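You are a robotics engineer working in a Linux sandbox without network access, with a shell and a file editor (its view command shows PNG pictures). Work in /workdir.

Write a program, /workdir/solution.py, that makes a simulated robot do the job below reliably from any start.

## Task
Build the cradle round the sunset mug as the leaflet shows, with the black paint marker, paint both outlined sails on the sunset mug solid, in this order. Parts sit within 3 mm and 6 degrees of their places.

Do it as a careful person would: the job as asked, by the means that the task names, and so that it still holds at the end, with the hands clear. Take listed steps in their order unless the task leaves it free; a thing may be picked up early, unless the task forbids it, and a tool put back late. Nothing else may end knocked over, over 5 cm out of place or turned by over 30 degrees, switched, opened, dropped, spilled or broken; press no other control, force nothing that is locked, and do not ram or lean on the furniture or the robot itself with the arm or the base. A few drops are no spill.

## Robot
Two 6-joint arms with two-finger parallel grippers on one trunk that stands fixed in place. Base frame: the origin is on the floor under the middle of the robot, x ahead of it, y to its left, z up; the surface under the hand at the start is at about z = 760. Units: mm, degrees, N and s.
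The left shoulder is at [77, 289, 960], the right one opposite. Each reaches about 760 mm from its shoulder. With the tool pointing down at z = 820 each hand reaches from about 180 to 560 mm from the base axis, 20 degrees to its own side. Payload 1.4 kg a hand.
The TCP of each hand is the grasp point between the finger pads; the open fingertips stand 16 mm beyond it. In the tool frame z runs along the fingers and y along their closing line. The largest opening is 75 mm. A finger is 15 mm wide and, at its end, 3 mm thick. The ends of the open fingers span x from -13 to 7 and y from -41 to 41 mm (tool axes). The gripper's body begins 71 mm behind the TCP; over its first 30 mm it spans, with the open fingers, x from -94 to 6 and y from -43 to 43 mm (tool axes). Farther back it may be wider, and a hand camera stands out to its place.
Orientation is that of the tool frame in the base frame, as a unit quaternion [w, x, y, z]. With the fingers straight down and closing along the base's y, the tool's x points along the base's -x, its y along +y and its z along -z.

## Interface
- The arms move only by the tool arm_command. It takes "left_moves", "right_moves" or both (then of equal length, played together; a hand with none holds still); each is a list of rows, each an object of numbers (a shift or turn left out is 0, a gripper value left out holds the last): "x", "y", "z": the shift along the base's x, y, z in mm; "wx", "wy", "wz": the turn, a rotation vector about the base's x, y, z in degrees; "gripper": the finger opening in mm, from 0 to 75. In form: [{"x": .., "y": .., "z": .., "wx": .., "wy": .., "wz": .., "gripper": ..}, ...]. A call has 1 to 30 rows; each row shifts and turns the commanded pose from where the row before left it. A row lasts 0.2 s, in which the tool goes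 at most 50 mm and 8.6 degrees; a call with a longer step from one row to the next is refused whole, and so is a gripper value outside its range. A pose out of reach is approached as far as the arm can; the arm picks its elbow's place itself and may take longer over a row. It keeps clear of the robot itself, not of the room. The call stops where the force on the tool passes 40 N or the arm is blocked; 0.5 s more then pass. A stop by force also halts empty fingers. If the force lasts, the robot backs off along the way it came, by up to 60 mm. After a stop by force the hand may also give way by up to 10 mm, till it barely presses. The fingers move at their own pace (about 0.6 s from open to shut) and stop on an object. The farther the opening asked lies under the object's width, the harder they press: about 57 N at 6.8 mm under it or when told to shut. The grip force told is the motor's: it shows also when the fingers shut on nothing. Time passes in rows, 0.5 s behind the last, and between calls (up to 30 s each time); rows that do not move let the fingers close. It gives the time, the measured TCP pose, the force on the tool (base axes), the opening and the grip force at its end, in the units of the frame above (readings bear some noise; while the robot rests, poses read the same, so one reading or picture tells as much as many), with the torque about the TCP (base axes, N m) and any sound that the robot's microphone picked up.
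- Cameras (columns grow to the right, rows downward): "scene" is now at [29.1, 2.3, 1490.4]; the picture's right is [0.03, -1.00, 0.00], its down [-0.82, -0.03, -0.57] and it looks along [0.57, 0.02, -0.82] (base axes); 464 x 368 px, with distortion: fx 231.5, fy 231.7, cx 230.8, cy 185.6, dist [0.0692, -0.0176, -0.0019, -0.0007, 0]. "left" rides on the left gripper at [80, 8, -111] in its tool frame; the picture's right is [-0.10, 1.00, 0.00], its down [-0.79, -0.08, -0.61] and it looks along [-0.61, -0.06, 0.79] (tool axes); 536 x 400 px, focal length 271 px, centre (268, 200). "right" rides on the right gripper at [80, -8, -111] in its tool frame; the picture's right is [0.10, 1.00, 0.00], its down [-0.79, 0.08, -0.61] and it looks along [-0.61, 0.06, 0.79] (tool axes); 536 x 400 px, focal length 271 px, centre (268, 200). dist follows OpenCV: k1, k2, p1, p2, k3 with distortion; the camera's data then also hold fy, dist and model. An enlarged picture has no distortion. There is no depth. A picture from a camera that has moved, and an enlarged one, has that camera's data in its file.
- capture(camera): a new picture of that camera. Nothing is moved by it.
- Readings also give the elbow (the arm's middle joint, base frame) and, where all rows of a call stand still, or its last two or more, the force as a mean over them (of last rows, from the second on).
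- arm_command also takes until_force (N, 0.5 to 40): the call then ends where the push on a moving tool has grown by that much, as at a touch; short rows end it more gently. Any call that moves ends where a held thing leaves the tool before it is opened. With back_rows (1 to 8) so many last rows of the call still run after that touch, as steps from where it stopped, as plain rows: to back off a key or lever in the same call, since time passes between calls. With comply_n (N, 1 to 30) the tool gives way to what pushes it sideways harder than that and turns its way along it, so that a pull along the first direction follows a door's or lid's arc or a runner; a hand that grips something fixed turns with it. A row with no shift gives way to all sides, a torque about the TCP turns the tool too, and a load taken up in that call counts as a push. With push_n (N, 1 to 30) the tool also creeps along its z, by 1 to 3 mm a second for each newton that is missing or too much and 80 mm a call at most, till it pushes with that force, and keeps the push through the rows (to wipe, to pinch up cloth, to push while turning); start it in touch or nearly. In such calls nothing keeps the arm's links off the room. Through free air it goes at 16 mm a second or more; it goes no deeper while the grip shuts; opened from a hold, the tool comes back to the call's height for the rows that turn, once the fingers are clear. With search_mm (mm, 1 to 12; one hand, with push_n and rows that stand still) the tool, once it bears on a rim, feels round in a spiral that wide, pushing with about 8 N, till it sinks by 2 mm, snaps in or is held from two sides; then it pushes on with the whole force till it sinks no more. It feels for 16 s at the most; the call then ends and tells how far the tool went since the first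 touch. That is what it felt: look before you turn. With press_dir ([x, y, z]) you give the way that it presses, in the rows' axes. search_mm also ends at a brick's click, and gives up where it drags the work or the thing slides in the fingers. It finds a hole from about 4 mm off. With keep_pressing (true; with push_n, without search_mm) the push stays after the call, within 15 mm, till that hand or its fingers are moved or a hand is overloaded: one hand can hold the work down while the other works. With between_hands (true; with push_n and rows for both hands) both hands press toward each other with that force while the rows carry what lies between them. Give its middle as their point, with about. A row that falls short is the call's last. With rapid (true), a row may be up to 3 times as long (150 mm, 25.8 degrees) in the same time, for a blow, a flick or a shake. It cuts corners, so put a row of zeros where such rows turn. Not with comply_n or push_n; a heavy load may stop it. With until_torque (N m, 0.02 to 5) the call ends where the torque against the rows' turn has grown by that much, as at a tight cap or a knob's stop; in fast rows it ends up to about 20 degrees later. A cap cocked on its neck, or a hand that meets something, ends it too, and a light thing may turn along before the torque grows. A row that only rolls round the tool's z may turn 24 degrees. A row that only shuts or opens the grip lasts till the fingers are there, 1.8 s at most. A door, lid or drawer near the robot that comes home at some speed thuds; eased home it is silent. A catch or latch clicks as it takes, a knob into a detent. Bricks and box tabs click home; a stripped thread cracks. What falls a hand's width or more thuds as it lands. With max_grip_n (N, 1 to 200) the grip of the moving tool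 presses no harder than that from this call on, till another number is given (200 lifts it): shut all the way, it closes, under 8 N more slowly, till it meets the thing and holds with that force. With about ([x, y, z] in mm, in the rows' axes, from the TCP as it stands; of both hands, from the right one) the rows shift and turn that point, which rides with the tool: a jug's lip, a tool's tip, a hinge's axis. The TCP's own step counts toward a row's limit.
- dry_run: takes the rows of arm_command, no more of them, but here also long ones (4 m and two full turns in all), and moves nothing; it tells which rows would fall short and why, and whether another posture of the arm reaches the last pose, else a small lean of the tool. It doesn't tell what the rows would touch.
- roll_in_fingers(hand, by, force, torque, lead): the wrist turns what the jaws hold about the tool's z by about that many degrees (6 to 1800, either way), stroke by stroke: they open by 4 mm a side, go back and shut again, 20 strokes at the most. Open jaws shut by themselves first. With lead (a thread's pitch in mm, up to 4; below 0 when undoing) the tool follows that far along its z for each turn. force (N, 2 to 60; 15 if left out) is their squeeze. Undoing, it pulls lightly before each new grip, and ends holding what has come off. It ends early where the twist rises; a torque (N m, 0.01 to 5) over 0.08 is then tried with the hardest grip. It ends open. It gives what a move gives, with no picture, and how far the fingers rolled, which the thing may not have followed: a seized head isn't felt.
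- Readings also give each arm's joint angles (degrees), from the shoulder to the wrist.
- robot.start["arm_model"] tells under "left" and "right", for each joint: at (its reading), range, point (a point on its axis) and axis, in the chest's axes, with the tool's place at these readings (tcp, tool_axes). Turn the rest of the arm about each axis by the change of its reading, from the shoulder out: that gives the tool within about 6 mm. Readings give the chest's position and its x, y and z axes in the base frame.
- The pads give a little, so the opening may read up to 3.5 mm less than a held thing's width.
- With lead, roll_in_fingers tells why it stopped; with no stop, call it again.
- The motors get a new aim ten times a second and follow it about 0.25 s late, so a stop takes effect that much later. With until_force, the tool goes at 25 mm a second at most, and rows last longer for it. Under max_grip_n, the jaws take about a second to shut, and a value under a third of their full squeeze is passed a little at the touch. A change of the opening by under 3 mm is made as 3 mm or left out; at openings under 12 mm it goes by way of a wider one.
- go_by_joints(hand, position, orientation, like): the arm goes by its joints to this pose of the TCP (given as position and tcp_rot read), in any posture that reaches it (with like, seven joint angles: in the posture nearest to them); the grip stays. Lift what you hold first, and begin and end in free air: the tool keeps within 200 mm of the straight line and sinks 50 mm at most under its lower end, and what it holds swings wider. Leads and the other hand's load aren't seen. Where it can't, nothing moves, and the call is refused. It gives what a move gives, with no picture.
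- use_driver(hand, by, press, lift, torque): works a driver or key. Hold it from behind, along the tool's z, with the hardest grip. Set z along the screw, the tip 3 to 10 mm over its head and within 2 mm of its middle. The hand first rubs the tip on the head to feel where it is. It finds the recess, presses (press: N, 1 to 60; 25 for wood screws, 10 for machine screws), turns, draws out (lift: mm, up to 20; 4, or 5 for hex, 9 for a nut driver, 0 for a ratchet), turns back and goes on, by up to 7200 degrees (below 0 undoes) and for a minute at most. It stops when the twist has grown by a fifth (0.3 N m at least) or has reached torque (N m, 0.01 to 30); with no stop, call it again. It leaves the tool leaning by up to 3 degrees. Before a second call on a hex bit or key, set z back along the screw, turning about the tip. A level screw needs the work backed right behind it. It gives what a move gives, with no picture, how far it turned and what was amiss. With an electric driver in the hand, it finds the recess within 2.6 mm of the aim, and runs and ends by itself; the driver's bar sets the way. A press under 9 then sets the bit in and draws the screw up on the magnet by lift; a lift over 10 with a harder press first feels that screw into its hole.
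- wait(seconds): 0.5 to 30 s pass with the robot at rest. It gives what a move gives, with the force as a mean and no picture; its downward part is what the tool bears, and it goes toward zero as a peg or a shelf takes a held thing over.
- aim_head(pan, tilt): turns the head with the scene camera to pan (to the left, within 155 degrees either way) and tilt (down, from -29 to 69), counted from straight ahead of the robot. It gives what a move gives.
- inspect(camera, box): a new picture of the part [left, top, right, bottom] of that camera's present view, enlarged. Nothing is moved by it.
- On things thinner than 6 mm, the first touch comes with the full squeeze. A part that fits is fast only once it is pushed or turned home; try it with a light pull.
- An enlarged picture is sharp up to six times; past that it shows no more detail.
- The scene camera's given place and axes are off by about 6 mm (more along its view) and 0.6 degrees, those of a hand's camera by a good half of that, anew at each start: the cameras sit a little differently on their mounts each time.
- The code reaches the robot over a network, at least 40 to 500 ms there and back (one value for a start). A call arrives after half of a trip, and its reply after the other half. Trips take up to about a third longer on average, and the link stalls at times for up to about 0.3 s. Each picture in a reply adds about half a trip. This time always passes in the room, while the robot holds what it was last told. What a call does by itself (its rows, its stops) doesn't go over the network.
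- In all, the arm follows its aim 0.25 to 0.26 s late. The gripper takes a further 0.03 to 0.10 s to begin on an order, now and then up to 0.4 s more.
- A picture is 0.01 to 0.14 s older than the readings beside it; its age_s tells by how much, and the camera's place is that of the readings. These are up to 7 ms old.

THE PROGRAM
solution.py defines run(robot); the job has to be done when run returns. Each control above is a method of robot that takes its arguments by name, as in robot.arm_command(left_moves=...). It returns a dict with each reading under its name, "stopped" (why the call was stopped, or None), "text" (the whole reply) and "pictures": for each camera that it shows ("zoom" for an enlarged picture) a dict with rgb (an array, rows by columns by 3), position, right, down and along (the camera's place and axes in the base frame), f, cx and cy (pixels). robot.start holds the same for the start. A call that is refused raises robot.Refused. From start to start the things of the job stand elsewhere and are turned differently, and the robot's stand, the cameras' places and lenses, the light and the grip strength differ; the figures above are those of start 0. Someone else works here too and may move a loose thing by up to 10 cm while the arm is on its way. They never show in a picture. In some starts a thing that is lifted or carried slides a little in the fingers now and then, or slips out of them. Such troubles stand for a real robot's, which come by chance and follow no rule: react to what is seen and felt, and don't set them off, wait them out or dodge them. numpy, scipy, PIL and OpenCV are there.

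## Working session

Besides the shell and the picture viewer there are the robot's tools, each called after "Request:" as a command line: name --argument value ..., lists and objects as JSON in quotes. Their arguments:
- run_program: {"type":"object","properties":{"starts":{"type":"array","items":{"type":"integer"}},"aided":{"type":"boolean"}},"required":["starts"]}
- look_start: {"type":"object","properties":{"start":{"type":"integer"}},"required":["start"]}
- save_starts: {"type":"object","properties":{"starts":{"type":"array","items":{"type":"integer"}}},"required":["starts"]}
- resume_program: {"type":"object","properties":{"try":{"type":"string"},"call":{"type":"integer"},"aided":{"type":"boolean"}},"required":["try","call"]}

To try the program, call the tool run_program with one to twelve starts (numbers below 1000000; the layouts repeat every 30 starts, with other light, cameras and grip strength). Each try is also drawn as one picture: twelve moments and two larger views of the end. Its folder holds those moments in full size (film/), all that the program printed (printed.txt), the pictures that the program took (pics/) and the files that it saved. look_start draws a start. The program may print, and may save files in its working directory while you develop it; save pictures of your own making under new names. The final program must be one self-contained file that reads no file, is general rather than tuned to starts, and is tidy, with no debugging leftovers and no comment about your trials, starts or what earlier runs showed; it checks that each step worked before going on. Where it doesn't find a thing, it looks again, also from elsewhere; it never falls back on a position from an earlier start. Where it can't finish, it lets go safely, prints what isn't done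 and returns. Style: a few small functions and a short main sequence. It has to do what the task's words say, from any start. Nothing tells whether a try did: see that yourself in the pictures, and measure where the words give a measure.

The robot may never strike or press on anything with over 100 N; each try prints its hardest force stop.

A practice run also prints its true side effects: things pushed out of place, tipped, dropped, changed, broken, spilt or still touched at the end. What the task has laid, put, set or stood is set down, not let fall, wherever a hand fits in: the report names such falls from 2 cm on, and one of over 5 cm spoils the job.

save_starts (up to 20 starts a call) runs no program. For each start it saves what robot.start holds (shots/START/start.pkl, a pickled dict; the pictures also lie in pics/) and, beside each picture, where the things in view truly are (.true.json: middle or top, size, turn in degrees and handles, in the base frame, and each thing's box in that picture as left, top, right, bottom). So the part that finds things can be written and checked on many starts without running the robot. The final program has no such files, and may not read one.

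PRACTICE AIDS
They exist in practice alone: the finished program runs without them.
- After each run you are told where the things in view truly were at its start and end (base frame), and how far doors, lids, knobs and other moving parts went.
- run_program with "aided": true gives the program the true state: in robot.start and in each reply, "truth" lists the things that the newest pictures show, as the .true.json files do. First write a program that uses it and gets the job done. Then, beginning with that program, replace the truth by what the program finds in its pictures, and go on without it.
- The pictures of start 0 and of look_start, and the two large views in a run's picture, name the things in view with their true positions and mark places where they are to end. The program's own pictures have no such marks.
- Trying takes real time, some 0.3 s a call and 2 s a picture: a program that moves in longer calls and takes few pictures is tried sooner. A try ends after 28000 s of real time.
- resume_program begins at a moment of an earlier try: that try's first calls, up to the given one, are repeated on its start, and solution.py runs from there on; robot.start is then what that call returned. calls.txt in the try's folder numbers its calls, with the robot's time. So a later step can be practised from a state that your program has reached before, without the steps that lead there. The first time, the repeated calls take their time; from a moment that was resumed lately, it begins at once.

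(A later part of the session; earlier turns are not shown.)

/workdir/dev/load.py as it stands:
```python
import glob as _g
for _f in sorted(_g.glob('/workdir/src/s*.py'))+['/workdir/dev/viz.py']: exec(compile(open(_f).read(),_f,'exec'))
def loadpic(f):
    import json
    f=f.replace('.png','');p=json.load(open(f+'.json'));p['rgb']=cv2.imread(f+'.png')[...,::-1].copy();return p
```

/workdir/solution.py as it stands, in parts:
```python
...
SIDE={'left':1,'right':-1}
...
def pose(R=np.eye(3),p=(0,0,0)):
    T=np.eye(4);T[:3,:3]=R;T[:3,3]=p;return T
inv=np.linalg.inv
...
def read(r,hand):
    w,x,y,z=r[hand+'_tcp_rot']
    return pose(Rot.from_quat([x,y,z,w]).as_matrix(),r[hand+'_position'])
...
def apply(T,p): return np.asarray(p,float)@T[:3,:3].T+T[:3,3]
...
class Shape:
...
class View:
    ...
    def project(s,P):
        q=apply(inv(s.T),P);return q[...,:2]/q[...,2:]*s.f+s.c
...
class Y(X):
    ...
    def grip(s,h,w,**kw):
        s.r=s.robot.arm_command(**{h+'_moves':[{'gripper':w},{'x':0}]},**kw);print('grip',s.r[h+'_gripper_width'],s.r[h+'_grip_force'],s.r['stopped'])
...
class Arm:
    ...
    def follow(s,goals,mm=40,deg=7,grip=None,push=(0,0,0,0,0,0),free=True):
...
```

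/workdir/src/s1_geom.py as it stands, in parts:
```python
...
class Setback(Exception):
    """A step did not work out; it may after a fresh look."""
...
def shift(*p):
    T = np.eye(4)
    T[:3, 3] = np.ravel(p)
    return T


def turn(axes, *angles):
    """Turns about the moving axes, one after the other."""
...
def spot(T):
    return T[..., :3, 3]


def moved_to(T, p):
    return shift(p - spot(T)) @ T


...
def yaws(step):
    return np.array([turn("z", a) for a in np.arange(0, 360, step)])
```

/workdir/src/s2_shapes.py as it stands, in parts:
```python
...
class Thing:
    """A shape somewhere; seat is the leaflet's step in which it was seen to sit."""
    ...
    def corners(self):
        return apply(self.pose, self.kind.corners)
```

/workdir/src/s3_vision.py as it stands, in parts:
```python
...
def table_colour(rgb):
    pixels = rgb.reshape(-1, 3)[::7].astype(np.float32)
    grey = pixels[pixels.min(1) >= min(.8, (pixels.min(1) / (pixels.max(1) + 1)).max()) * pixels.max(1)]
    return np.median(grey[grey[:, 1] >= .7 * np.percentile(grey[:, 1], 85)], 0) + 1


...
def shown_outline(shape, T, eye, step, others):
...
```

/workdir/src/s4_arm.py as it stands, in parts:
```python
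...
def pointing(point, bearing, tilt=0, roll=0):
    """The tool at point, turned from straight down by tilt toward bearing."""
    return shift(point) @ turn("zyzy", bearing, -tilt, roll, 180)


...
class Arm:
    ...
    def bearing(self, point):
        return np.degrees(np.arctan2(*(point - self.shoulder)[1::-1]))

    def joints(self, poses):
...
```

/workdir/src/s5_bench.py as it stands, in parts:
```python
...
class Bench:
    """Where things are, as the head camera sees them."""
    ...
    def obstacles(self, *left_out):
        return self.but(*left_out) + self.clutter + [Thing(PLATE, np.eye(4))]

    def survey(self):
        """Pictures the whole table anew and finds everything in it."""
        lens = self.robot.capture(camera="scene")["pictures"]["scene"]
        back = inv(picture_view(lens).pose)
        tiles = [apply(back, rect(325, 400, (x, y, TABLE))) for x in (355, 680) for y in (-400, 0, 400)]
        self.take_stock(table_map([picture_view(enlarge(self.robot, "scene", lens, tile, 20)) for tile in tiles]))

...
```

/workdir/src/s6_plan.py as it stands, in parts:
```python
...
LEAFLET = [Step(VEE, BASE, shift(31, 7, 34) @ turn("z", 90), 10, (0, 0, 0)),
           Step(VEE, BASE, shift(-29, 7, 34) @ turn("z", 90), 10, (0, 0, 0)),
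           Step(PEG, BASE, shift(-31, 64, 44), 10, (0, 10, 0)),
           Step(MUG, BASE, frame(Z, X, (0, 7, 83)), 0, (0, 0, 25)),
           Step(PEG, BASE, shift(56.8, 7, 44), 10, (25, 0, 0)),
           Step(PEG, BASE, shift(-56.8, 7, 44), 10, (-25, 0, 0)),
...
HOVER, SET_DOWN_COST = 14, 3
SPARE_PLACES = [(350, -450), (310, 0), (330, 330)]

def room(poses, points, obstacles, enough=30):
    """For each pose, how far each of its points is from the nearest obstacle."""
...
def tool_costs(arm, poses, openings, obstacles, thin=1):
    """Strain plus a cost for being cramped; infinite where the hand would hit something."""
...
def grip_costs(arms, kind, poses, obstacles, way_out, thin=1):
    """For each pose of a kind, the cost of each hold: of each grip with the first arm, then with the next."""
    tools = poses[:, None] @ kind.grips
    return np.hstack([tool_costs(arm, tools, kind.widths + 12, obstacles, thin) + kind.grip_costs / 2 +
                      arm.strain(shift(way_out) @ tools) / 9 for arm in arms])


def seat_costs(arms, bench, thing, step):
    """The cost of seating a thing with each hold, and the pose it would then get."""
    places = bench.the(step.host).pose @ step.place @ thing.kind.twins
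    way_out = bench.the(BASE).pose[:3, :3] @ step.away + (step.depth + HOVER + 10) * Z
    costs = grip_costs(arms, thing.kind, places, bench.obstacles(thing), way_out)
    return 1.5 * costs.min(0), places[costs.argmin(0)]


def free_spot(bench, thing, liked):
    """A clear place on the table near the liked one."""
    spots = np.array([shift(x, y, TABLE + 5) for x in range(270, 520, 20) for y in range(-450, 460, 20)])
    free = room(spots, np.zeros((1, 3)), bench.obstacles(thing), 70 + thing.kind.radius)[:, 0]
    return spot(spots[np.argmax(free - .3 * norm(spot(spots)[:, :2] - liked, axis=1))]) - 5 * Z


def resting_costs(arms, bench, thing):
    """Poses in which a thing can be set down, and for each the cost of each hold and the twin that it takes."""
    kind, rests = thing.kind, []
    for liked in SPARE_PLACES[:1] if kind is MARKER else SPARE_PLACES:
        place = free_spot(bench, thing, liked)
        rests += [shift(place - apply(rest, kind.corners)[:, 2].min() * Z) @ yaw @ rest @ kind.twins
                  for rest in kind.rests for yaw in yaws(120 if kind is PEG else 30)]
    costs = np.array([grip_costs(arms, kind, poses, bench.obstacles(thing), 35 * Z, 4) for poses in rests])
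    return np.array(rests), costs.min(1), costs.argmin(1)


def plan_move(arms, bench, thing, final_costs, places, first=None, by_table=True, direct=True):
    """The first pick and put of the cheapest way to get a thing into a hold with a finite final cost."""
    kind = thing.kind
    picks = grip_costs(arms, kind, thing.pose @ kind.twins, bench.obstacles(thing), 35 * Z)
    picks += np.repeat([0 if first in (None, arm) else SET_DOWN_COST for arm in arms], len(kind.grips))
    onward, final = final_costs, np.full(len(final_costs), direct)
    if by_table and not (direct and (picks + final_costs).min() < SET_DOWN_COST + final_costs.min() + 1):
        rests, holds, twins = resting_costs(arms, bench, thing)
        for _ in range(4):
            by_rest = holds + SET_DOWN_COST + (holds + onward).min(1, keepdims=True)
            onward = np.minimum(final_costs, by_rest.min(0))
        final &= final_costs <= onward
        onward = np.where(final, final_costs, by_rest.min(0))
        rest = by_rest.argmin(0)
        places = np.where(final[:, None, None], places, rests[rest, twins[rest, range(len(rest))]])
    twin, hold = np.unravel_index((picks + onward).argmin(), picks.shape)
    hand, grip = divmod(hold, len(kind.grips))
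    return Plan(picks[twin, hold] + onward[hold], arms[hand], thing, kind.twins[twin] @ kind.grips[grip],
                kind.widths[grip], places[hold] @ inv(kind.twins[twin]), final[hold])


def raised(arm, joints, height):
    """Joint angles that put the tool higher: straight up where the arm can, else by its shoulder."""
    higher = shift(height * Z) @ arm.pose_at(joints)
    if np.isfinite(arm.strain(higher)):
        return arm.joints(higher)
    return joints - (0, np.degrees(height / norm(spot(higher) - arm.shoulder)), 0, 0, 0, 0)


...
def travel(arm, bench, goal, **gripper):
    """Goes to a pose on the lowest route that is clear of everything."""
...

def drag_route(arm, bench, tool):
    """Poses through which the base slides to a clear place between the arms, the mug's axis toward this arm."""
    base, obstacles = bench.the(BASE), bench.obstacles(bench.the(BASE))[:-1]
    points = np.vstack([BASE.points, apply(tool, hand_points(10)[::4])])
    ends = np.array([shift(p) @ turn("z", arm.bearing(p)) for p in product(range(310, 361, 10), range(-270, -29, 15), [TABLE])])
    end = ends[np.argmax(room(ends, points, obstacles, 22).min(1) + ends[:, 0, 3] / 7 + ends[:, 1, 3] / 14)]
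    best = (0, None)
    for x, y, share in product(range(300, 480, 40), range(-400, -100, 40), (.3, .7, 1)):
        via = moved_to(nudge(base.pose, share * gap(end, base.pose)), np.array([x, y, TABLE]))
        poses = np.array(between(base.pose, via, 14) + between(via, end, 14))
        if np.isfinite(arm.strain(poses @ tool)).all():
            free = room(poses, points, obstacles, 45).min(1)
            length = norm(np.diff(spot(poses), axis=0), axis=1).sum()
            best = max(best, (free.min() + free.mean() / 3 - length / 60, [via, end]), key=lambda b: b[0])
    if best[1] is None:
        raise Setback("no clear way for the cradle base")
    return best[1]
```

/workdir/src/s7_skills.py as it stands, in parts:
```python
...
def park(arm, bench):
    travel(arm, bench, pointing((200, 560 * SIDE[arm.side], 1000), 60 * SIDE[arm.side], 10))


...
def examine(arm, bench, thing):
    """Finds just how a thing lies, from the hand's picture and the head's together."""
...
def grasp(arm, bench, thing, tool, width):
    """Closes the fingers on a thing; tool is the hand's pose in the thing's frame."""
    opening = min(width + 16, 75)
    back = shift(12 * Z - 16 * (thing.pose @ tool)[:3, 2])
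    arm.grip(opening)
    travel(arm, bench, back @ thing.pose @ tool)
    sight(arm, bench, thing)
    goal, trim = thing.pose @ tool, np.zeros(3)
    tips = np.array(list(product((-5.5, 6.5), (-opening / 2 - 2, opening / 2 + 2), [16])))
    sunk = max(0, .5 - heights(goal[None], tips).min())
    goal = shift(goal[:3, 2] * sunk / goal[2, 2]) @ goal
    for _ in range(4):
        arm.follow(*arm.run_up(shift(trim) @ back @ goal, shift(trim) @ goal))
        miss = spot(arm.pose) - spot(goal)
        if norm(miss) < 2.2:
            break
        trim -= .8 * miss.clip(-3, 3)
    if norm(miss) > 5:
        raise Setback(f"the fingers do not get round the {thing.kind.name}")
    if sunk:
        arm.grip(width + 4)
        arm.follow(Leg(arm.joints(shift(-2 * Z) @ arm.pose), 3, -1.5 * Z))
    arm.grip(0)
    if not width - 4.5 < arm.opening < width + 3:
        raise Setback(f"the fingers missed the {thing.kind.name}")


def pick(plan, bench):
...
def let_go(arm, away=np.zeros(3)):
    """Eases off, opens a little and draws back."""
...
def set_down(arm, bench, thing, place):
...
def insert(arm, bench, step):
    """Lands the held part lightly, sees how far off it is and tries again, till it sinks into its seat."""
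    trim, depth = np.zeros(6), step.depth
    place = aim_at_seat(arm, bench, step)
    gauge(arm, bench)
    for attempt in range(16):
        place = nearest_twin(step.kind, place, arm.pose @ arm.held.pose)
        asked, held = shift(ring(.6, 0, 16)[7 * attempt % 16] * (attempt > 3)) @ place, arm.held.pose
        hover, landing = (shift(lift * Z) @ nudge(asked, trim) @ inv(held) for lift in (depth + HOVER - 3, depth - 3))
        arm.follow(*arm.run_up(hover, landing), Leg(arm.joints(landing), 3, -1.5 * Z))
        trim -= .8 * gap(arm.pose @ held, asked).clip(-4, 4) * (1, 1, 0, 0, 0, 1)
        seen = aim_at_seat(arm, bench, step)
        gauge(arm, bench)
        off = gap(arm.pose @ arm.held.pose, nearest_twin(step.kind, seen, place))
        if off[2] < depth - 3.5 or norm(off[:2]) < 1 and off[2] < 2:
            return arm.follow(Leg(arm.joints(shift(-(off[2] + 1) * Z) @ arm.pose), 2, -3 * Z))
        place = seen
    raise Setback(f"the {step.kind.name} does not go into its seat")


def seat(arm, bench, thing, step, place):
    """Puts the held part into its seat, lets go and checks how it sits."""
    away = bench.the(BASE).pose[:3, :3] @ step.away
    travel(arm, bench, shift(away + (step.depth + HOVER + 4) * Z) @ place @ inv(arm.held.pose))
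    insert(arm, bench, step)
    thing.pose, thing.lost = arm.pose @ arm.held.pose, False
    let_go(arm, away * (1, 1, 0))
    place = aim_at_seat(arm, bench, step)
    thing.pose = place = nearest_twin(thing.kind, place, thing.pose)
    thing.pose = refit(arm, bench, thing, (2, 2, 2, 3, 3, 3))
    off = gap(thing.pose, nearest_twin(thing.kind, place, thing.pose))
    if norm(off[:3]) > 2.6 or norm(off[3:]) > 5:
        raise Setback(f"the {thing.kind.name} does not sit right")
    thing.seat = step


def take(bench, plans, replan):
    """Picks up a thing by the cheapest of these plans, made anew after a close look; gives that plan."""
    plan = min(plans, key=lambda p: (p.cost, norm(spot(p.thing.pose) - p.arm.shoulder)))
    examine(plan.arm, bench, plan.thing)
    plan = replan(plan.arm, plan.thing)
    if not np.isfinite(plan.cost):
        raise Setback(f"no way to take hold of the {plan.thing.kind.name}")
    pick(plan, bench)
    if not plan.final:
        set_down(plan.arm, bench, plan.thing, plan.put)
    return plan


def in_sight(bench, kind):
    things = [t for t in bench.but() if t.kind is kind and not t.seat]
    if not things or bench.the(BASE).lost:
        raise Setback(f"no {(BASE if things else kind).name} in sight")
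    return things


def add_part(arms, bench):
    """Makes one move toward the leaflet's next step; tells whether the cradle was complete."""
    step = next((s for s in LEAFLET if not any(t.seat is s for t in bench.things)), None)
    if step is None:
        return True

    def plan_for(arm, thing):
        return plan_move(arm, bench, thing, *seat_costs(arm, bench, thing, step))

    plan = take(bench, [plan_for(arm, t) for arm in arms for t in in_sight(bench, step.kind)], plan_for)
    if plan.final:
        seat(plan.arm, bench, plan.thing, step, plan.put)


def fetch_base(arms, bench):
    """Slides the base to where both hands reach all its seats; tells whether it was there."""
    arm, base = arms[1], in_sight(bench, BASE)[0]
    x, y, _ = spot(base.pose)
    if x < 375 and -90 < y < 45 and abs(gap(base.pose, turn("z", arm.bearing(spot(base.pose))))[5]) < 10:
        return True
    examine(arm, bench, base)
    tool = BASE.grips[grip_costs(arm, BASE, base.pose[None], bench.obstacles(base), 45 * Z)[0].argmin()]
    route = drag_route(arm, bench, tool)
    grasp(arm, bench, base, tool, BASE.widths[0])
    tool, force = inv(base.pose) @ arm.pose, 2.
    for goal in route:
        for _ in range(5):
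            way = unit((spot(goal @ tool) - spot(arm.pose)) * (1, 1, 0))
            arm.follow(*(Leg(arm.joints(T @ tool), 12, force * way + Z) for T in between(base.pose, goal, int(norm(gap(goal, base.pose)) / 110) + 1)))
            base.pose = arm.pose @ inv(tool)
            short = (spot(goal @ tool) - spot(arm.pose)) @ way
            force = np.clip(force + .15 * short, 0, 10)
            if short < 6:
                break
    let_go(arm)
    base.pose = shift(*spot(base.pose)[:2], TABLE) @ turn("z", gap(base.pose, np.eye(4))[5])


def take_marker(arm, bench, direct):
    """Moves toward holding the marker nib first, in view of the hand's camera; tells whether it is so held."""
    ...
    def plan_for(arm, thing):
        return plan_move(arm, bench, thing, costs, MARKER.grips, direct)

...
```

```bash
cd /workdir
python3 - <<'E'
p='src/s6_plan.py';s=open(p).read()
a=s.index("def seat_costs");b=s.index("def free_spot")
s=s[:a]+'''def seat_costs(arms, bench, thing, step):
    """The cost of seating a thing with each hold, and the pose it would then get. Only the last arm seats."""
    places = bench.the(step.host).pose @ step.place @ thing.kind.twins
    way_out = bench.the(BASE).pose[:3, :3] @ step.away + (step.depth + HOVER + 10) * Z
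    costs = grip_costs(arms, thing.kind, places, bench.obstacles(thing), way_out)
    costs[:, :-len(thing.kind.grips)] = np.inf
    return 2 * costs.min(0), places[costs.argmin(0)]


'''+s[b:]
a=s.index("def resting_costs");b=s.index("def plan_move")
s=s[:a]+'''def resting_poses(bench, thing, rests):
    """Poses in which a thing can be set down."""
    kind = thing.kind
    places = [free_spot(bench, thing, liked) for liked in ([MARKER_PLACE] if kind is MARKER else SPARE_PLACES)]
    return np.array([shift(place - apply(rest, kind.corners)[:, 2].min() * Z) @ yaw @ rest
                     for place, rest, yaw in product(places, rests, yaws(120 if kind is PEG else 30))])


'''+s[b:]
s=s.replace('''        rests, holds, twins = resting_costs(arms, bench, thing)
''','''        rests = resting_poses(bench, thing, kind.rests)[:, None] @ kind.twins
        costs = np.array([grip_costs(arms, kind, poses, bench.obstacles(thing), 35 * Z, 4) for poses in rests])
        holds, twins = costs.min(1), costs.argmin(1)
''')
s=s.replace("SPARE_PLACES = [(350, -450), (310, 0), (330, 330)]","MARKER_PLACE, SPARE_PLACES = (330, -510), [(310, 0), (330, 300)]\nWORK_REACH = 330")
s=s.replace("range(-450, 460, 20)","range(-540, 460, 20)")
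s=s.replace('''    ends = np.array([shift(p) @ turn("z", arm.bearing(p)) for p in product(range(310, 361, 10), range(-270, -29, 15), [TABLE])])
    end = ends[np.argmax(room(ends, points, obstacles, 22).min(1) + ends[:, 0, 3] / 7 + ends[:, 1, 3] / 14)]
''','''    bearings = np.arange(-20, 21, 2)
    ends = np.array([work_place(arm, b) for b in bearings])
    end = ends[np.argmax(room(ends, points, obstacles, 60).min(1) - abs(bearings))]
''').replace('''def drag_route(arm, bench, tool):
    """Poses through which the base slides to a clear place between the arms, the mug's axis toward this arm."""''','''def work_place(arm, bearing):
    """A pose of the base in which the arm reaches all seats: the mug will lie across its reach."""
    return shift(*arm.shoulder[:2], TABLE) @ turn("z", bearing) @ shift(WORK_REACH * X) @ turn("z", 90)


def drag_route(arm, bench, tool):
    """Poses through which the base slides to a clear work place."""''').replace("range(300, 480, 40), range(-400, -100, 40), (.3, .7, 1)","range(380, 510, 40), range(-400, -200, 30), (.2, .5, .8)")
open(p,'w').write(s)

p='src/s7_skills.py';s=open(p).read()
s=s.replace('''    if norm(miss) > 5:
        raise Setback(f"the fingers do not get round the {thing.kind.name}")
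    if sunk:
        arm.grip(width + 4)
        arm.follow(Leg(arm.joints(shift(-2 * Z) @ arm.pose), 3, -1.5 * Z))
    arm.grip(0)
    if not width - 4.5 < arm.opening < width + 3:
''','''    if norm(miss) < 5:
        if sunk:
            arm.grip(width + 4)
            arm.follow(Leg(arm.joints(shift(-2 * Z) @ arm.pose), 3, -1.5 * Z))
        arm.grip(0)
    if not width - 4.5 < arm.opening < width + 3:
        let_go(arm)
''')
a=s.index("def take(bench");b=s.index("def in_sight")
s=s[:a]+'''def take(bench, thing, plan_for):
    """Looks closely at a thing and picks it up; sets it down again unless the hold is final. Gives the plan."""
    arm, plan = None, plan_for(thing)
    for _ in range(2):
        if plan.arm is not arm:
            arm = plan.arm
            examine(arm, bench, thing)
            plan = plan_for(thing, first=arm)
            if plan.arm is not arm:
                park(arm, bench)
    if not np.isfinite(plan.cost):
        raise Setback(f"no way to take hold of the {thing.kind.name}")
    pick(plan, bench)
    if not plan.final:
        set_down(plan.arm, bench, thing, plan.put)
    return plan


def put_aside(arm, bench):
    """Sets down what the hand holds, in any way that it can."""
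    thing = next(t for t in bench.things if t.kind is arm.held.kind and t.lost)
    as_held = moved_to(arm.pose @ arm.held.pose, np.zeros(3))
    for rests in (thing.kind.rests, [as_held]):
        places = np.vstack(resting_poses(bench, thing, rests)[:, None] @ thing.kind.twins)
        costs = tool_costs(arm, places @ inv(arm.held.pose), arm.opening + 12, bench.obstacles())
        if np.isfinite(costs).any():
            return set_down(arm, bench, thing, places[costs.argmin()])
    raise Setback(f"no place to set the {thing.kind.name} down")


'''+s[b:]
a=s.index("    def plan_for(arm, thing):\n        return plan_move(arm, bench, thing, *seat");b=s.index("    if plan.final:\n        seat(")
s=s[:a]+'''    def plan_for(thing, **options):
        return plan_move(arms, bench, thing, *seat_costs(arms, bench, thing, step), **options)

    def bother(thing):
        return min(plan_for(thing, by_table=False).cost, 30) + norm(spot(thing.pose) - spot(bench.the(BASE).pose)) / 25

    plan = take(bench, min(in_sight(bench, step.kind), key=bother), plan_for)
'''+s[b:]
s=s.replace('''    """Slides the base to where both hands reach all its seats; tells whether it was there."""''','''    """Slides the base to the right arm's work place; tells whether it was there."""''')
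s=s.replace('''    x, y, _ = spot(base.pose)
    if x < 375 and -90 < y < 45 and abs(gap(base.pose, turn("z", arm.bearing(spot(base.pose))))[5]) < 10:
''','''    off = gap(base.pose, work_place(arm, np.clip(arm.bearing(spot(base.pose)), -25, 25)))
    if norm(off[:2]) < 25 and abs(off[5]) < 8:
''').replace("grip_costs(arm, BASE,","grip_costs([arm], BASE,")
a=s.index("    def plan_for(arm, thing):\n        return plan_move(arm, bench, thing, costs")
s=s[:a]+'''    def plan_for(thing, **options):
        return plan_move([arm], bench, thing, costs, MARKER.grips, direct=direct, **options)

    return take(bench, in_sight(bench, MARKER)[0], plan_for).final


'''
open(p,'w').write(s)
E
cat > src/s9_main.py <<'E'
# ---------------------------------------------------------------- the job

def clear_hands(arms, bench):
    """Sets down whatever a hand still holds and takes both out of the head camera's view."""
    for arm in arms:
        if arm.held:
            arm.follow(Leg(raised(arm, arm.joints(arm.pose), 25), 6))
            if arm.opening < 3:
                arm.held = None
            else:
                put_aside(arm, bench)
        if abs(spot(arm.pose)[1]) < 520 or spot(arm.pose)[2] < 960:
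            park(arm, bench)


def persist(arms, bench, work, tries):
    """Looks at the table and works on, till work tells that it is done."""
    trouble = "it took too many moves"
    for _ in range(tries):
        try:
            clear_hands(arms, bench)
            bench.survey()
            if work(arms, bench):
                return
        except Setback as setback:
            trouble = setback
            print("Trying again:", setback)
    raise Setback(trouble)


def ready_marker(arms, bench):
    """Lays the marker out of the base's way, turned so that it can be taken nib first later."""
    if norm(spot(in_sight(bench, MARKER)[0].pose)[:2] - MARKER_PLACE) < 80:
        return True
    examine(arms[1], bench, in_sight(bench, BASE)[0])
    take_marker(arms[1], bench, False)


def run(robot):
    arms, bench = [Arm(robot, side) for side in SIDE], Bench(robot)
    robot.aim_head(pan=0, tilt=60)
    for work, tries in ((ready_marker, 4), (fetch_base, 5), (add_part, 24)):
        persist(arms, bench, work, tries)
E
cat > dev/hook.py <<'E'


# ================================================================ DEV HOOKS
import pickle, io, base64, zlib, traceback, time as _time
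np.set_printoptions(precision=1, suppress=True, linewidth=200)
_G = globals()
class _Abort(BaseException): pass
class _Dev: calls = 0; clock = 0; n = 0; setbacks = 0; arms = []; bench = None; truth = None; pic = None; depth = 0
def LOG(*a):
    with open('log.txt', 'a') as f:
        f.write(f"{_Dev.calls} {_Dev.clock:.0f}s " + ' '.join(' '.join((f'{x:.2f}' if isinstance(x, (float, np.floating)) else str(x)).split()).replace('[ ', '[') for x in a) + '\n')
class _Proxy:
    def __init__(s, r): s._r = r; s.start = r.start; s.Refused = r.Refused
    def __getattr__(s, name):
        def call(**k):
            _Dev.calls += 1
            r = getattr(s._r, name)(**k)
            _Dev.clock = r.get('clock', _Dev.clock); _Dev.truth = r.get('truth') or _Dev.truth; _Dev.last = r
            if r.get('stopped'): LOG('STOPPED', r['stopped'])
            if 'sound' in r.get('text', '').lower() or r.get('sound'): LOG('SOUND', [l for l in r['text'].split('\n') if 'sound' in l.lower()])
            if _Dev.clock > DEV.get('until', 1e9): raise _Abort('time')
            return r
        return call
def _draw(view, things, others=(), cols=((0, 255, 0), (255, 0, 255), (0, 255, 255))):
    im = (view.image * 190).clip(0, 255).astype(np.uint8).copy()
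    for k, t in enumerate(things):
        P, _ = shown_outline(t.kind, t.pose, view.eye, 6 * norm(apply(t.pose, t.kind.corners.mean(0)) - view.eye) / view.f, others)
        for u in view.project(apply(t.pose, P)):
            if abs(u).max() < 5000: cv2.circle(im, tuple((u * 16).round().astype(int).tolist()), 14, cols[min(k, len(cols) - 1)], -1, cv2.LINE_AA, 4)
    return im
def SAVE(im, tag):
    im = np.ascontiguousarray(im[..., ::-1]); cv2.putText(im, f'{_Dev.calls} {tag}', (5, 22), 0, .7, (0, 255, 255), 2)
    cv2.imwrite(f'v{_Dev.calls:04d}_{tag}.jpg', im, [1, 85])
def _named():
    d = {k: v for k, v in _G.items() if isinstance(v, (Shape, type)) and not k.startswith('_') and (isinstance(v, Shape) or v.__module__ == Shape.__module__)}
    d.update({f'step{k}': s for k, s in enumerate(LEAFLET)}); d['robot'] = _Dev.robot
    return d
def _dumps(x):
    ids = {id(v): k for k, v in _named().items()}
    class P(pickle.Pickler):
        def persistent_id(s, o): return ids.get(id(o))
    f = io.BytesIO(); P(f).dump(x); return f.getvalue()
def _loads(b):
    class U(pickle.Unpickler):
        def persistent_load(s, k): return _named()[k]
    return U(io.BytesIO(b)).load()
def SNAP(tag='', extra=None):
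    b = _Dev.bench; v, b.view = b.view, None
    lens = [a.lens for a in _Dev.arms]
    for a in _Dev.arms:
        a.lens = dict(a.lens); a.lens['rgb'] = (np.zeros_like(a.lens['rgb']) + table_colour(a.lens['rgb']) - 1).astype(np.uint8)
    open(f'snap{_Dev.calls:04d}{tag}.pkl', 'wb').write(zlib.compress(_dumps((_Dev.arms, b, _Dev.calls, extra))))
    b.view = v
    for a, l in zip(_Dev.arms, lens): a.lens = l
def _wrap(owner, name, before=None, after=None):
    f = _G[name] if owner is None else getattr(owner, name)
    def g(*a, **k):
        c = before(*a, **k) if before else None
        r = f(*a, **k)
        if after: after(r, c, *a, **k)
        return r
    _G.__setitem__(name, g) if owner is None else setattr(owner, name, g)
def _nm(t): return t.kind.name.split()[-1]
def _p(T): return gap(T, np.eye(4))
_fit0 = fit
def _fit(shape, T, view, slack, doubt, others=(), axes=np.eye(4)):
    r = _fit0(shape, T, view, slack, doubt, others, axes); _Dev.fits.append((r[1].mean(), r[0], T, view, others, len(r[1]))); del _Dev.fits[:-60]; return r
_Dev.fits = []; fit = _fit
_refit0 = refit
def refit(arm, bench, thing, *a, **k):
    _Dev.fits = []; T = None
    if DEV.get('snaps'): SNAP('r', (arm, thing, a, k))
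    try:
        T = _refit0(arm, bench, thing, *a, **k); return T
    finally:
        if _Dev.fits:
            h, T, T0, view, others, n = max(_Dev.fits, key=lambda f: (f[1] is T, f[0]))
            LOG('   refit', _nm(thing), h, n, gap(T, T0)); SAVE(_draw(view, [Thing(thing.kind, T)], others), _nm(thing))
def _ex(r, c, arm, bench, thing):
    LOG('  examined', _nm(thing), gap(thing.pose, c), 'off', arm.offset, 'twist', _p(arm.twist)[3:])
    v = _Dev.view; v.pose = arm.pose @ arm.camera; v.eye = spot(v.pose); SAVE(_draw(v, [thing]), 'ex' + _nm(thing))
_wrap(None, 'examine', lambda arm, bench, thing: thing.pose, _ex)
_wrap(None, 'view_from_above', None, lambda r, c, *a: (setattr(_Dev, 'view', r), SNAP('e', a[::2])))
_wrap(None, 'pick', lambda p, b: LOG('PICK', _nm(p.thing), p.arm.side, 'cost', p.cost, 'w', p.width, 'final', p.final, spot(p.thing.pose), 'tilt', np.degrees(np.arccos(-(p.thing.pose @ p.tool)[2, 2])), 'q', p.arm.joints(p.thing.pose @ p.tool).round(), 'put', spot(p.put)))
_wrap(None, 'grasp', None, lambda r, c, arm, bench, thing, tool, width: LOG('  grasped', arm.opening, gap(arm.pose, thing.pose @ tool)))
_wrap(None, 'seat', None, lambda r, c, arm, bench, thing, step, place: LOG('SEATED', _nm(thing)))
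def _sv(r, c, bench):
    LOG('survey lost:', [_nm(t) for t in bench.things if t.lost], 'base', _p(bench.the(BASE).pose)[[0, 1, 5]]); SAVE(_draw(bench.view, bench.but() + bench.clutter, cols=[(0, 255, 0)] * len(bench.but()) + [(255, 0, 255)]), 'map')
_wrap(Bench, 'survey', lambda b: SNAP(), _sv)
def _sb(s, *a):
    LOG('SETBACK', *a); _Dev.setbacks += 1
    if _Dev.setbacks > DEV.get('setbacks', 99): raise _Abort('setbacks ' + str(a))
Setback.__init__ = _sb
_run0 = run
def run(robot):
    robot = _Dev.robot = _Proxy(robot)
    if DEV.get('state'):
        arms, bench, _Dev.calls, _ = _loads(zlib.decompress(base64.b64decode(DEV['state'])))
        Arm.__init__ = lambda s, r, side: s.__dict__.update(arms[side == 'right'].__dict__)
        b0 = Bench.__init__
        Bench.__init__ = lambda s, r: (b0(s, r), s.__dict__.update(bench.__dict__))[0]
    _wrap(Arm, '__init__', None, lambda r, c, s, *a: _Dev.arms.append(s)); _wrap(Bench, '__init__', None, lambda r, c, s, *a: setattr(_Dev, 'bench', s))
    try: _G.get('experiment', _run0)(robot)
    except _Abort as e: print('ABORT', e)
    except Exception: LOG(traceback.format_exc()[-900:]); print(traceback.format_exc()[-700:])
    print('clock', _Dev.clock, 'calls', _Dev.calls)
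E
cat > dev/mk.py <<'E'
#!/usr/bin/env python3
# mk.py [key=value ...] [snap=path] [exp=file] | final
import sys,glob,base64
s=''.join(open(f).read() for f in sorted(glob.glob('/workdir/src/s*.py')))
if 'final' not in sys.argv:
    o=dict(a.split('=') for a in sys.argv[1:]);d={k:eval(v) for k,v in o.items() if k not in('snap','exp')}
    if 'snap' in o: d['state']=base64.b64encode(open(o['snap'],'rb').read()).decode()
    s=s.replace('#D ','')+open('/workdir/dev/hook.py').read()+(open(o['exp']).read() if 'exp' in o else '')+f'\nDEV = {d!r}\n'
else: s=''.join(l for l in s.splitlines(True) if '#D ' not in l)
open('/workdir/solution.py','w').write(s);compile(s,'s','exec')
E
chmod +x dev/mk.py
python3 - <<'E'
p='/workdir/src/s7_skills.py';s=open(p).read()
s=s.replace('''        if off[2] < depth - 3.5 or''','''        #D LOG('  insert', attempt, 'off', off, 'trim', trim)
        if off[2] < depth - 3.5 or''')
s=s.replace('''        if norm(miss) < 2.2:''','''        #D LOG('   miss', miss, 'sunk', sunk)
        if norm(miss) < 2.2:''')
s=s.replace('''    if norm(off[:3]) > 2.6''','''    #D LOG('  sits', off)
    if norm(off[:3]) > 2.6''')
s=s.replace('''            if short < 6:''','''            #D LOG('  drag', short, force, gap(base.pose, goal), arm.opening)
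            if short < 6:''')
open(p,'w').write(s)
E
cd dev; python3 t17.py 0 1 2 3 4 6 > /tmp/o4 & python3 t17.py 7 9 20 23 29 5 > /tmp/o5; wait; cat /tmp/o4 /tmp/o5 | awk '/^start/{printf "\n%s:",$2;next} /drag/{printf " drag";next} {match($0,/ [lr] c=[0-9.inf]+/);printf " %s%s",substr($1,1,3),substr($0,RSTART,RLENGTH)}' | sed 's/ \([lr]\) c=/-\1/g'; cd ..; dev/mk.py setbacks=2 until=500
```

```text
0: bla-r5.1 drag vee-r1.6 vee-r2.3 sto-r0.4 sun-r3.7 sto-r4.0 sto-r5.0 han-r0.5 cor-l4.7 cor-r1.3
1: bla-r5.9 drag vee-r3.8 vee-r4.0 sto-r0.6 sun-r6.1 sto-r4.4 sto-r6.7 han-l3.4 han-r0.2 cor-l10.3 cor-l5.6 cor-r2.0
2: bla-r4.8 drag vee-l3.5 vee-r0.4 vee-l3.6 vee-r0.4 sto-r1.1 sun-l7.7 sun-r2.8 sto-r6.1 sto-r8.3 han-l3.4 han-r0.2 cor-l9.4 cor-l5.6 cor-r2.0
3: bla-r4.8 drag vee-l3.5 vee-r0.4 vee-l3.5 vee-r0.4 sto-r0.8 sun-l6.1 sun-r3.4 sto-r5.1 sto-r7.7 han-l11.0 han-r5.7 han-r0.2 cor-l3.5 cor-r1.3
4: bla-r5.0 drag vee-l3.5 vee-r0.4 vee-l3.6 vee-r0.4 sto-r1.3 sun-l8.0 sun-r2.8 sto-l7.2 sto-r3.9 sto-l8.0 sto-r4.7 han-l10.6 han-r5.5 han-r0.2 cor-l4.1 cor-r0.4
6: bla-r4.8 drag vee-r1.7 vee-r3.9 sto-r0.5 sun-r4.4 sto-r4.1 sto-r5.2 han-l10.8 han-l5.5 han-r0.2 cor-l5.6 cor-r2.0
7: bla-r4.9 drag vee-l3.5 vee-r0.4 vee-l3.6 vee-r0.4 sto-r2.4 sun-l6.4 sun-r2.7 sto-l7.2 sto-r3.9 sto-l7.9 sto-r4.7 han-l3.4 han-r0.2 cor-l5.8 cor-r2.0
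9: bla-r4.8 drag vee-r3.7 vee-l3.5 vee-r0.4 sto-r0.6 sun-r4.9 sto-r4.7 sto-r6.8 han-l3.3 han-r0.2 cor-linf
20: bla-r4.9 drag vee-r1.4 vee-r2.4 sto-r0.5 sun-r4.0 sto-r4.1 sto-r5.0 han-l10.7 han-r5.4 han-r0.2 cor-l4.2 cor-r0.6
23: bla-r4.8 drag vee-r1.9 vee-r3.9 sto-r0.4 sun-r4.1 sto-r4.0 sto-r5.1 han-l9.4 han-l5.6 han-r0.2 cor-l3.5 cor-r1.3
29: bla-r5.1 drag vee-l3.5 vee-r0.4 vee-l3.5 vee-r0.4 sto-r0.9 sun-l6.1 sun-r3.4 sto-r5.1 sto-l7.9 sto-r4.7 han-l3.5 han-r0.2 cor-l8.2 cor-r2.0
5: bla-r5.8 drag vee-l3.6 vee-r0.4 vee-l3.6 vee-r0.4 sto-r2.5 sun-l9.5 sun-r3.3 sto-l7.1 sto-r3.9 sto-l8.0 sto-r4.7 han-l9.5 han-r5.5 han-r0.2 cor-l5.9 cor-r2.0
```

Request:
run_program --starts '[0]'

```text
start 0: the program ran to its end; ended at 119 s after 50 calls; force stops 0; side effects: none; picture: runs/021_start0/film.png
truly, at the start (base frame, mm): vee block middle [410.0, 102.0, 792.0], turned -88.0 degrees; vee block middle [462.0, 103.0, 792.0], turned -88.0 degrees; stop peg middle [438.0, 25.0, 802.0], turned -88.0 degrees; stop peg middle [439.0, -19.0, 802.0], turned -88.0 degrees; stop peg middle [440.0, -63.0, 802.0], turned -88.0 degrees; hand rest middle [393.0, 14.0, 803.0], turned -161.0 degrees; cork pad middle [368.0, 264.0, 772.0], turned -18.0 degrees; sunset mug middle [590.0, -165.0, 792.0], turned -83.0 degrees; black paint marker middle [454.0, -217.0, 766.0], turned 144.0 degrees; small ware board middle [436.0, 85.0, 770.0], turned -88.0 degrees; wheel head middle [615.0, 150.0, 816.0], turned to -0.0 degrees (shut 0.0, open 360.0); banding wheel middle [615.0, 150.0, 780.0], turned -90.0 degrees; cradle base middle [575.0, -355.0, 771.0], turned -90.0 degrees
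truly, at the end (base frame, mm): vee block middle [410.0, 102.0, 792.0], turned -88.0 degrees; vee block middle [462.0, 103.0, 792.0], turned -88.0 degrees; stop peg middle [438.0, 25.0, 802.0], turned -88.0 degrees; stop peg middle [439.0, -19.0, 802.0], turned -88.0 degrees; stop peg middle [440.0, -63.0, 802.0], turned -88.0 degrees; hand rest middle [393.0, 14.0, 803.0], turned -161.0 degrees; cork pad middle [368.0, 264.0, 772.0], turned -18.0 degrees; sunset mug middle [590.0, -165.0, 792.0], turned -83.0 degrees; black paint marker middle [454.0, -217.0, 766.0], turned 144.0 degrees; cradle base middle [575.0, -355.0, 771.0], turned -90.0 degrees; small ware board middle [436.0, 85.0, 770.0], turned -88.0 degrees; stirring stick middle [782.0, -220.0, 761.0], turned -84.0 degrees; flat paint brush middle [812.0, -246.0, 764.0], turned -92.0 degrees; cap of the grey marker middle [670.0, -507.0, 770.0], turned -50.0 degrees; grey paint marker middle [711.0, -472.0, 770.0], turned -50.0 degrees; mixing cup middle [810.0, -100.0, 781.0], turned -90.0 degrees
truly, parts that move: wheel head turns from 0 (shut) to 360 (open) degrees: -0 at the start, -0 to -0 on the way, -0 at the end; nib of the black marker slides from 0 (shut) to 3 (open) mm: -0 at the start, -0 to -0 on the way, -0 at the end
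Trying again: the black paint marker is not seen where it should be
Trying again: the black paint marker is not seen where it should be
ABORT setbacks ('the black paint marker is not seen where it should be',)
clock 118.7 calls 50
```

```bash
cd /workdir && cat runs/021_start0/log.txt; ls runs/021_start0; cat dev/mont.py; cd runs/021_start0; python3 ../../dev/mont.py 3 0.5 $(ls v*.jpg | head -6)
```

```text
10 12s survey lost: [] base [575.2 -365.7 -0.7]
12 30s examined base [0. 0. 0. 0. 0. 0.] off [-1.7 -6.3 0.3] twist [2.1 1.9 -0.4]
15 39s examined marker [-3.3 -4. 0.3 0.6 2. 0.1] off [5.2 -16.2 -5. ] twist [2.1 1.9 -0.4]
15 39s PICK marker right cost 5.30 w 12 final False [450.8 -222.4 766.3] tilt 19.46 q [11. 36. 104. 27. 17. -41.] put [330. -500. 766.]
18 48s SETBACK the black paint marker is not seen where it should be
18 48s refit marker 0.33 236 [0.4 -0.5 -0.4 -0. 0. -1. ]
26 54s survey lost: [] base [575.1 -365.6 -0.8]
28 65s examined base [0. 0. 0. 0. 0. 0.] off [-1.7 -6.5 -0.1] twist [2.2 1.8 -0.5]
31 74s examined marker [2.3 4.2 1.1 2.7 0.1 0.5] off [5.9 -11. -1.4] twist [2.2 1.8 -0.5]
31 74s PICK marker right cost 5.32 w 12 final False [453.2 -218.2 767.4] tilt 21.79 q [9. 36. 104. 26. 20. -42.] put [330. -500. 766.]
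34 83s SETBACK the black paint marker is not seen where it should be
34 83s refit marker 0.31 240 [-2. -0.3 0.2 0.2 -0.1 -1.4]
42 90s survey lost: [] base [575. -365.6 -0.8]
44 101s examined base [0. 0. 0. 0. 0. 0.] off [-2.2 -5.5 -0.2] twist [2.3 2. -0.5]
47 110s examined marker [-2.9 -3.9 -0.1 0.4 0.7 -0.4] off [3.3 -15. -1.7] twist [2.3 2. -0.5]
47 110s PICK marker right cost 5.34 w 12 final False [450.3 -222.1 767.3] tilt 21.79 q [9. 37. 103. 27. 21. -42.] put [330. -500. 766.]
50 119s SETBACK the black paint marker is not seen where it should be
50 119s refit marker 0.33 233 [0.2 1. -0.2 -0.1 0.1 -1.6]
calls.txt
film
film.png
log.txt
pics
printed.txt
snap0003.pkl
snap0012e.pkl
snap0015e.pkl
snap0019.pkl
snap0028e.pkl
snap0031e.pkl
snap0035.pkl
snap0044e.pkl
snap0047e.pkl
solution.py
v0010_map.jpg
v0012_exbase.jpg
v0015_exmarker.jpg
v0018_marker.jpg
v0026_map.jpg
v0028_exbase.jpg
v0031_exmarker.jpg
v0034_marker.jpg
v0042_map.jpg
v0044_exbase.jpg
v0047_exmarker.jpg
v0050_marker.jpg
import sys
from PIL import Image, ImageDraw
def mont(files,out,cols=2,scale=1.0):
    ims=[Image.open(f).convert('RGB') for f in files]
    w=max(i.width for i in ims);h=max(i.height for i in ims)
    W=Image.new('RGB',(w*cols,h*((len(ims)+cols-1)//cols)))
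    for i,im in enumerate(ims):
        W.paste(im,((i%cols)*w,(i//cols)*h))
    W=W.resize((int(W.width*scale),int(W.height*scale)),Image.LANCZOS)
    d=ImageDraw.Draw(W)
    for i,f in enumerate(files): d.text((int((i%cols)*w*scale)+2,int((i//cols)*h*scale)+2),f.split('/')[-1][:-4],fill=(0,255,0))
    W.save(out)
if __name__=='__main__':
    mont(sys.argv[3:],'/workdir/pics/m.png',int(sys.argv[1]),float(sys.argv[2]))
```

View /workdir/pics/m.png

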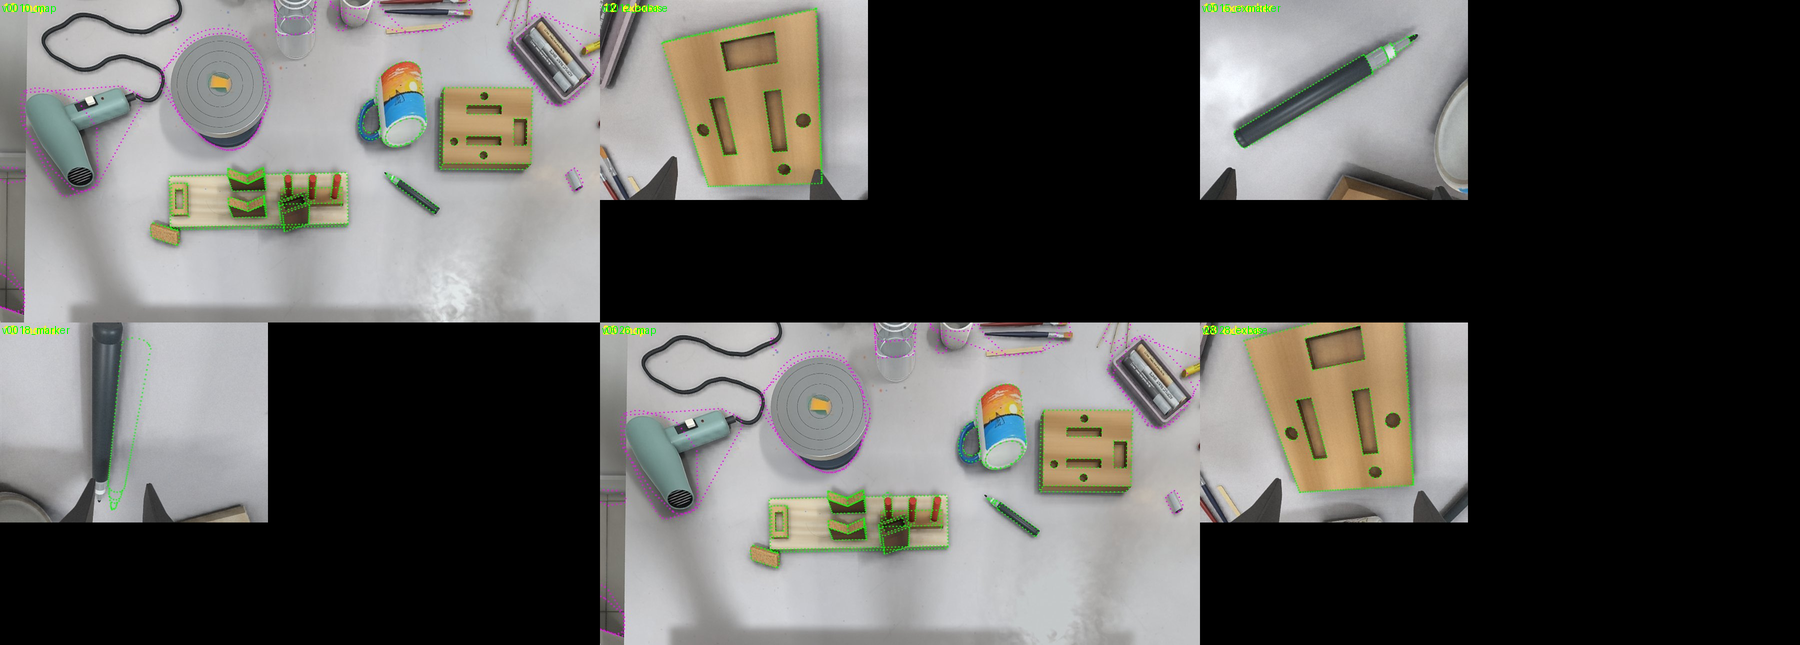

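```bash
cd /workdir && cat > dev/x_cal.py <<'E'
def experiment(robot):
    arms, bench = [Arm(robot, side) for side in SIDE], Bench(robot)
    robot.aim_head(pan=0, tilt=60)
    clear_hands(arms, bench); bench.survey()
    arm, base = arms[1], bench.the(BASE); rng = np.random.default_rng(1); out = []
    while len(out) < 36:
        p = spot(base.pose) + 20 * Z
        T = pointing(p, 0, rng.uniform(0, 50)) @ turn('xz', rng.uniform(-35, 35), rng.uniform(-110, 110)) @ shift(rng.uniform(0, 60), 0, -rng.uniform(80, 150))
        if not np.isfinite(tool_costs(arm, T[None], 75, bench.obstacles())[0]): continue
        travel(arm, bench, T)
        pic = robot.capture(camera='right')['pictures']['right']
        out.append((arm.reading, arm.lean.copy(), pic, T, arm.drift.copy(), arm.friction.copy()))
    pickle.dump((out, arm.camera, base.pose, robot.start['pictures']['right']), open('cal.pkl', 'wb'))
E
dev/mk.py exp=dev/x_cal.py
```

```text
(no output)
```

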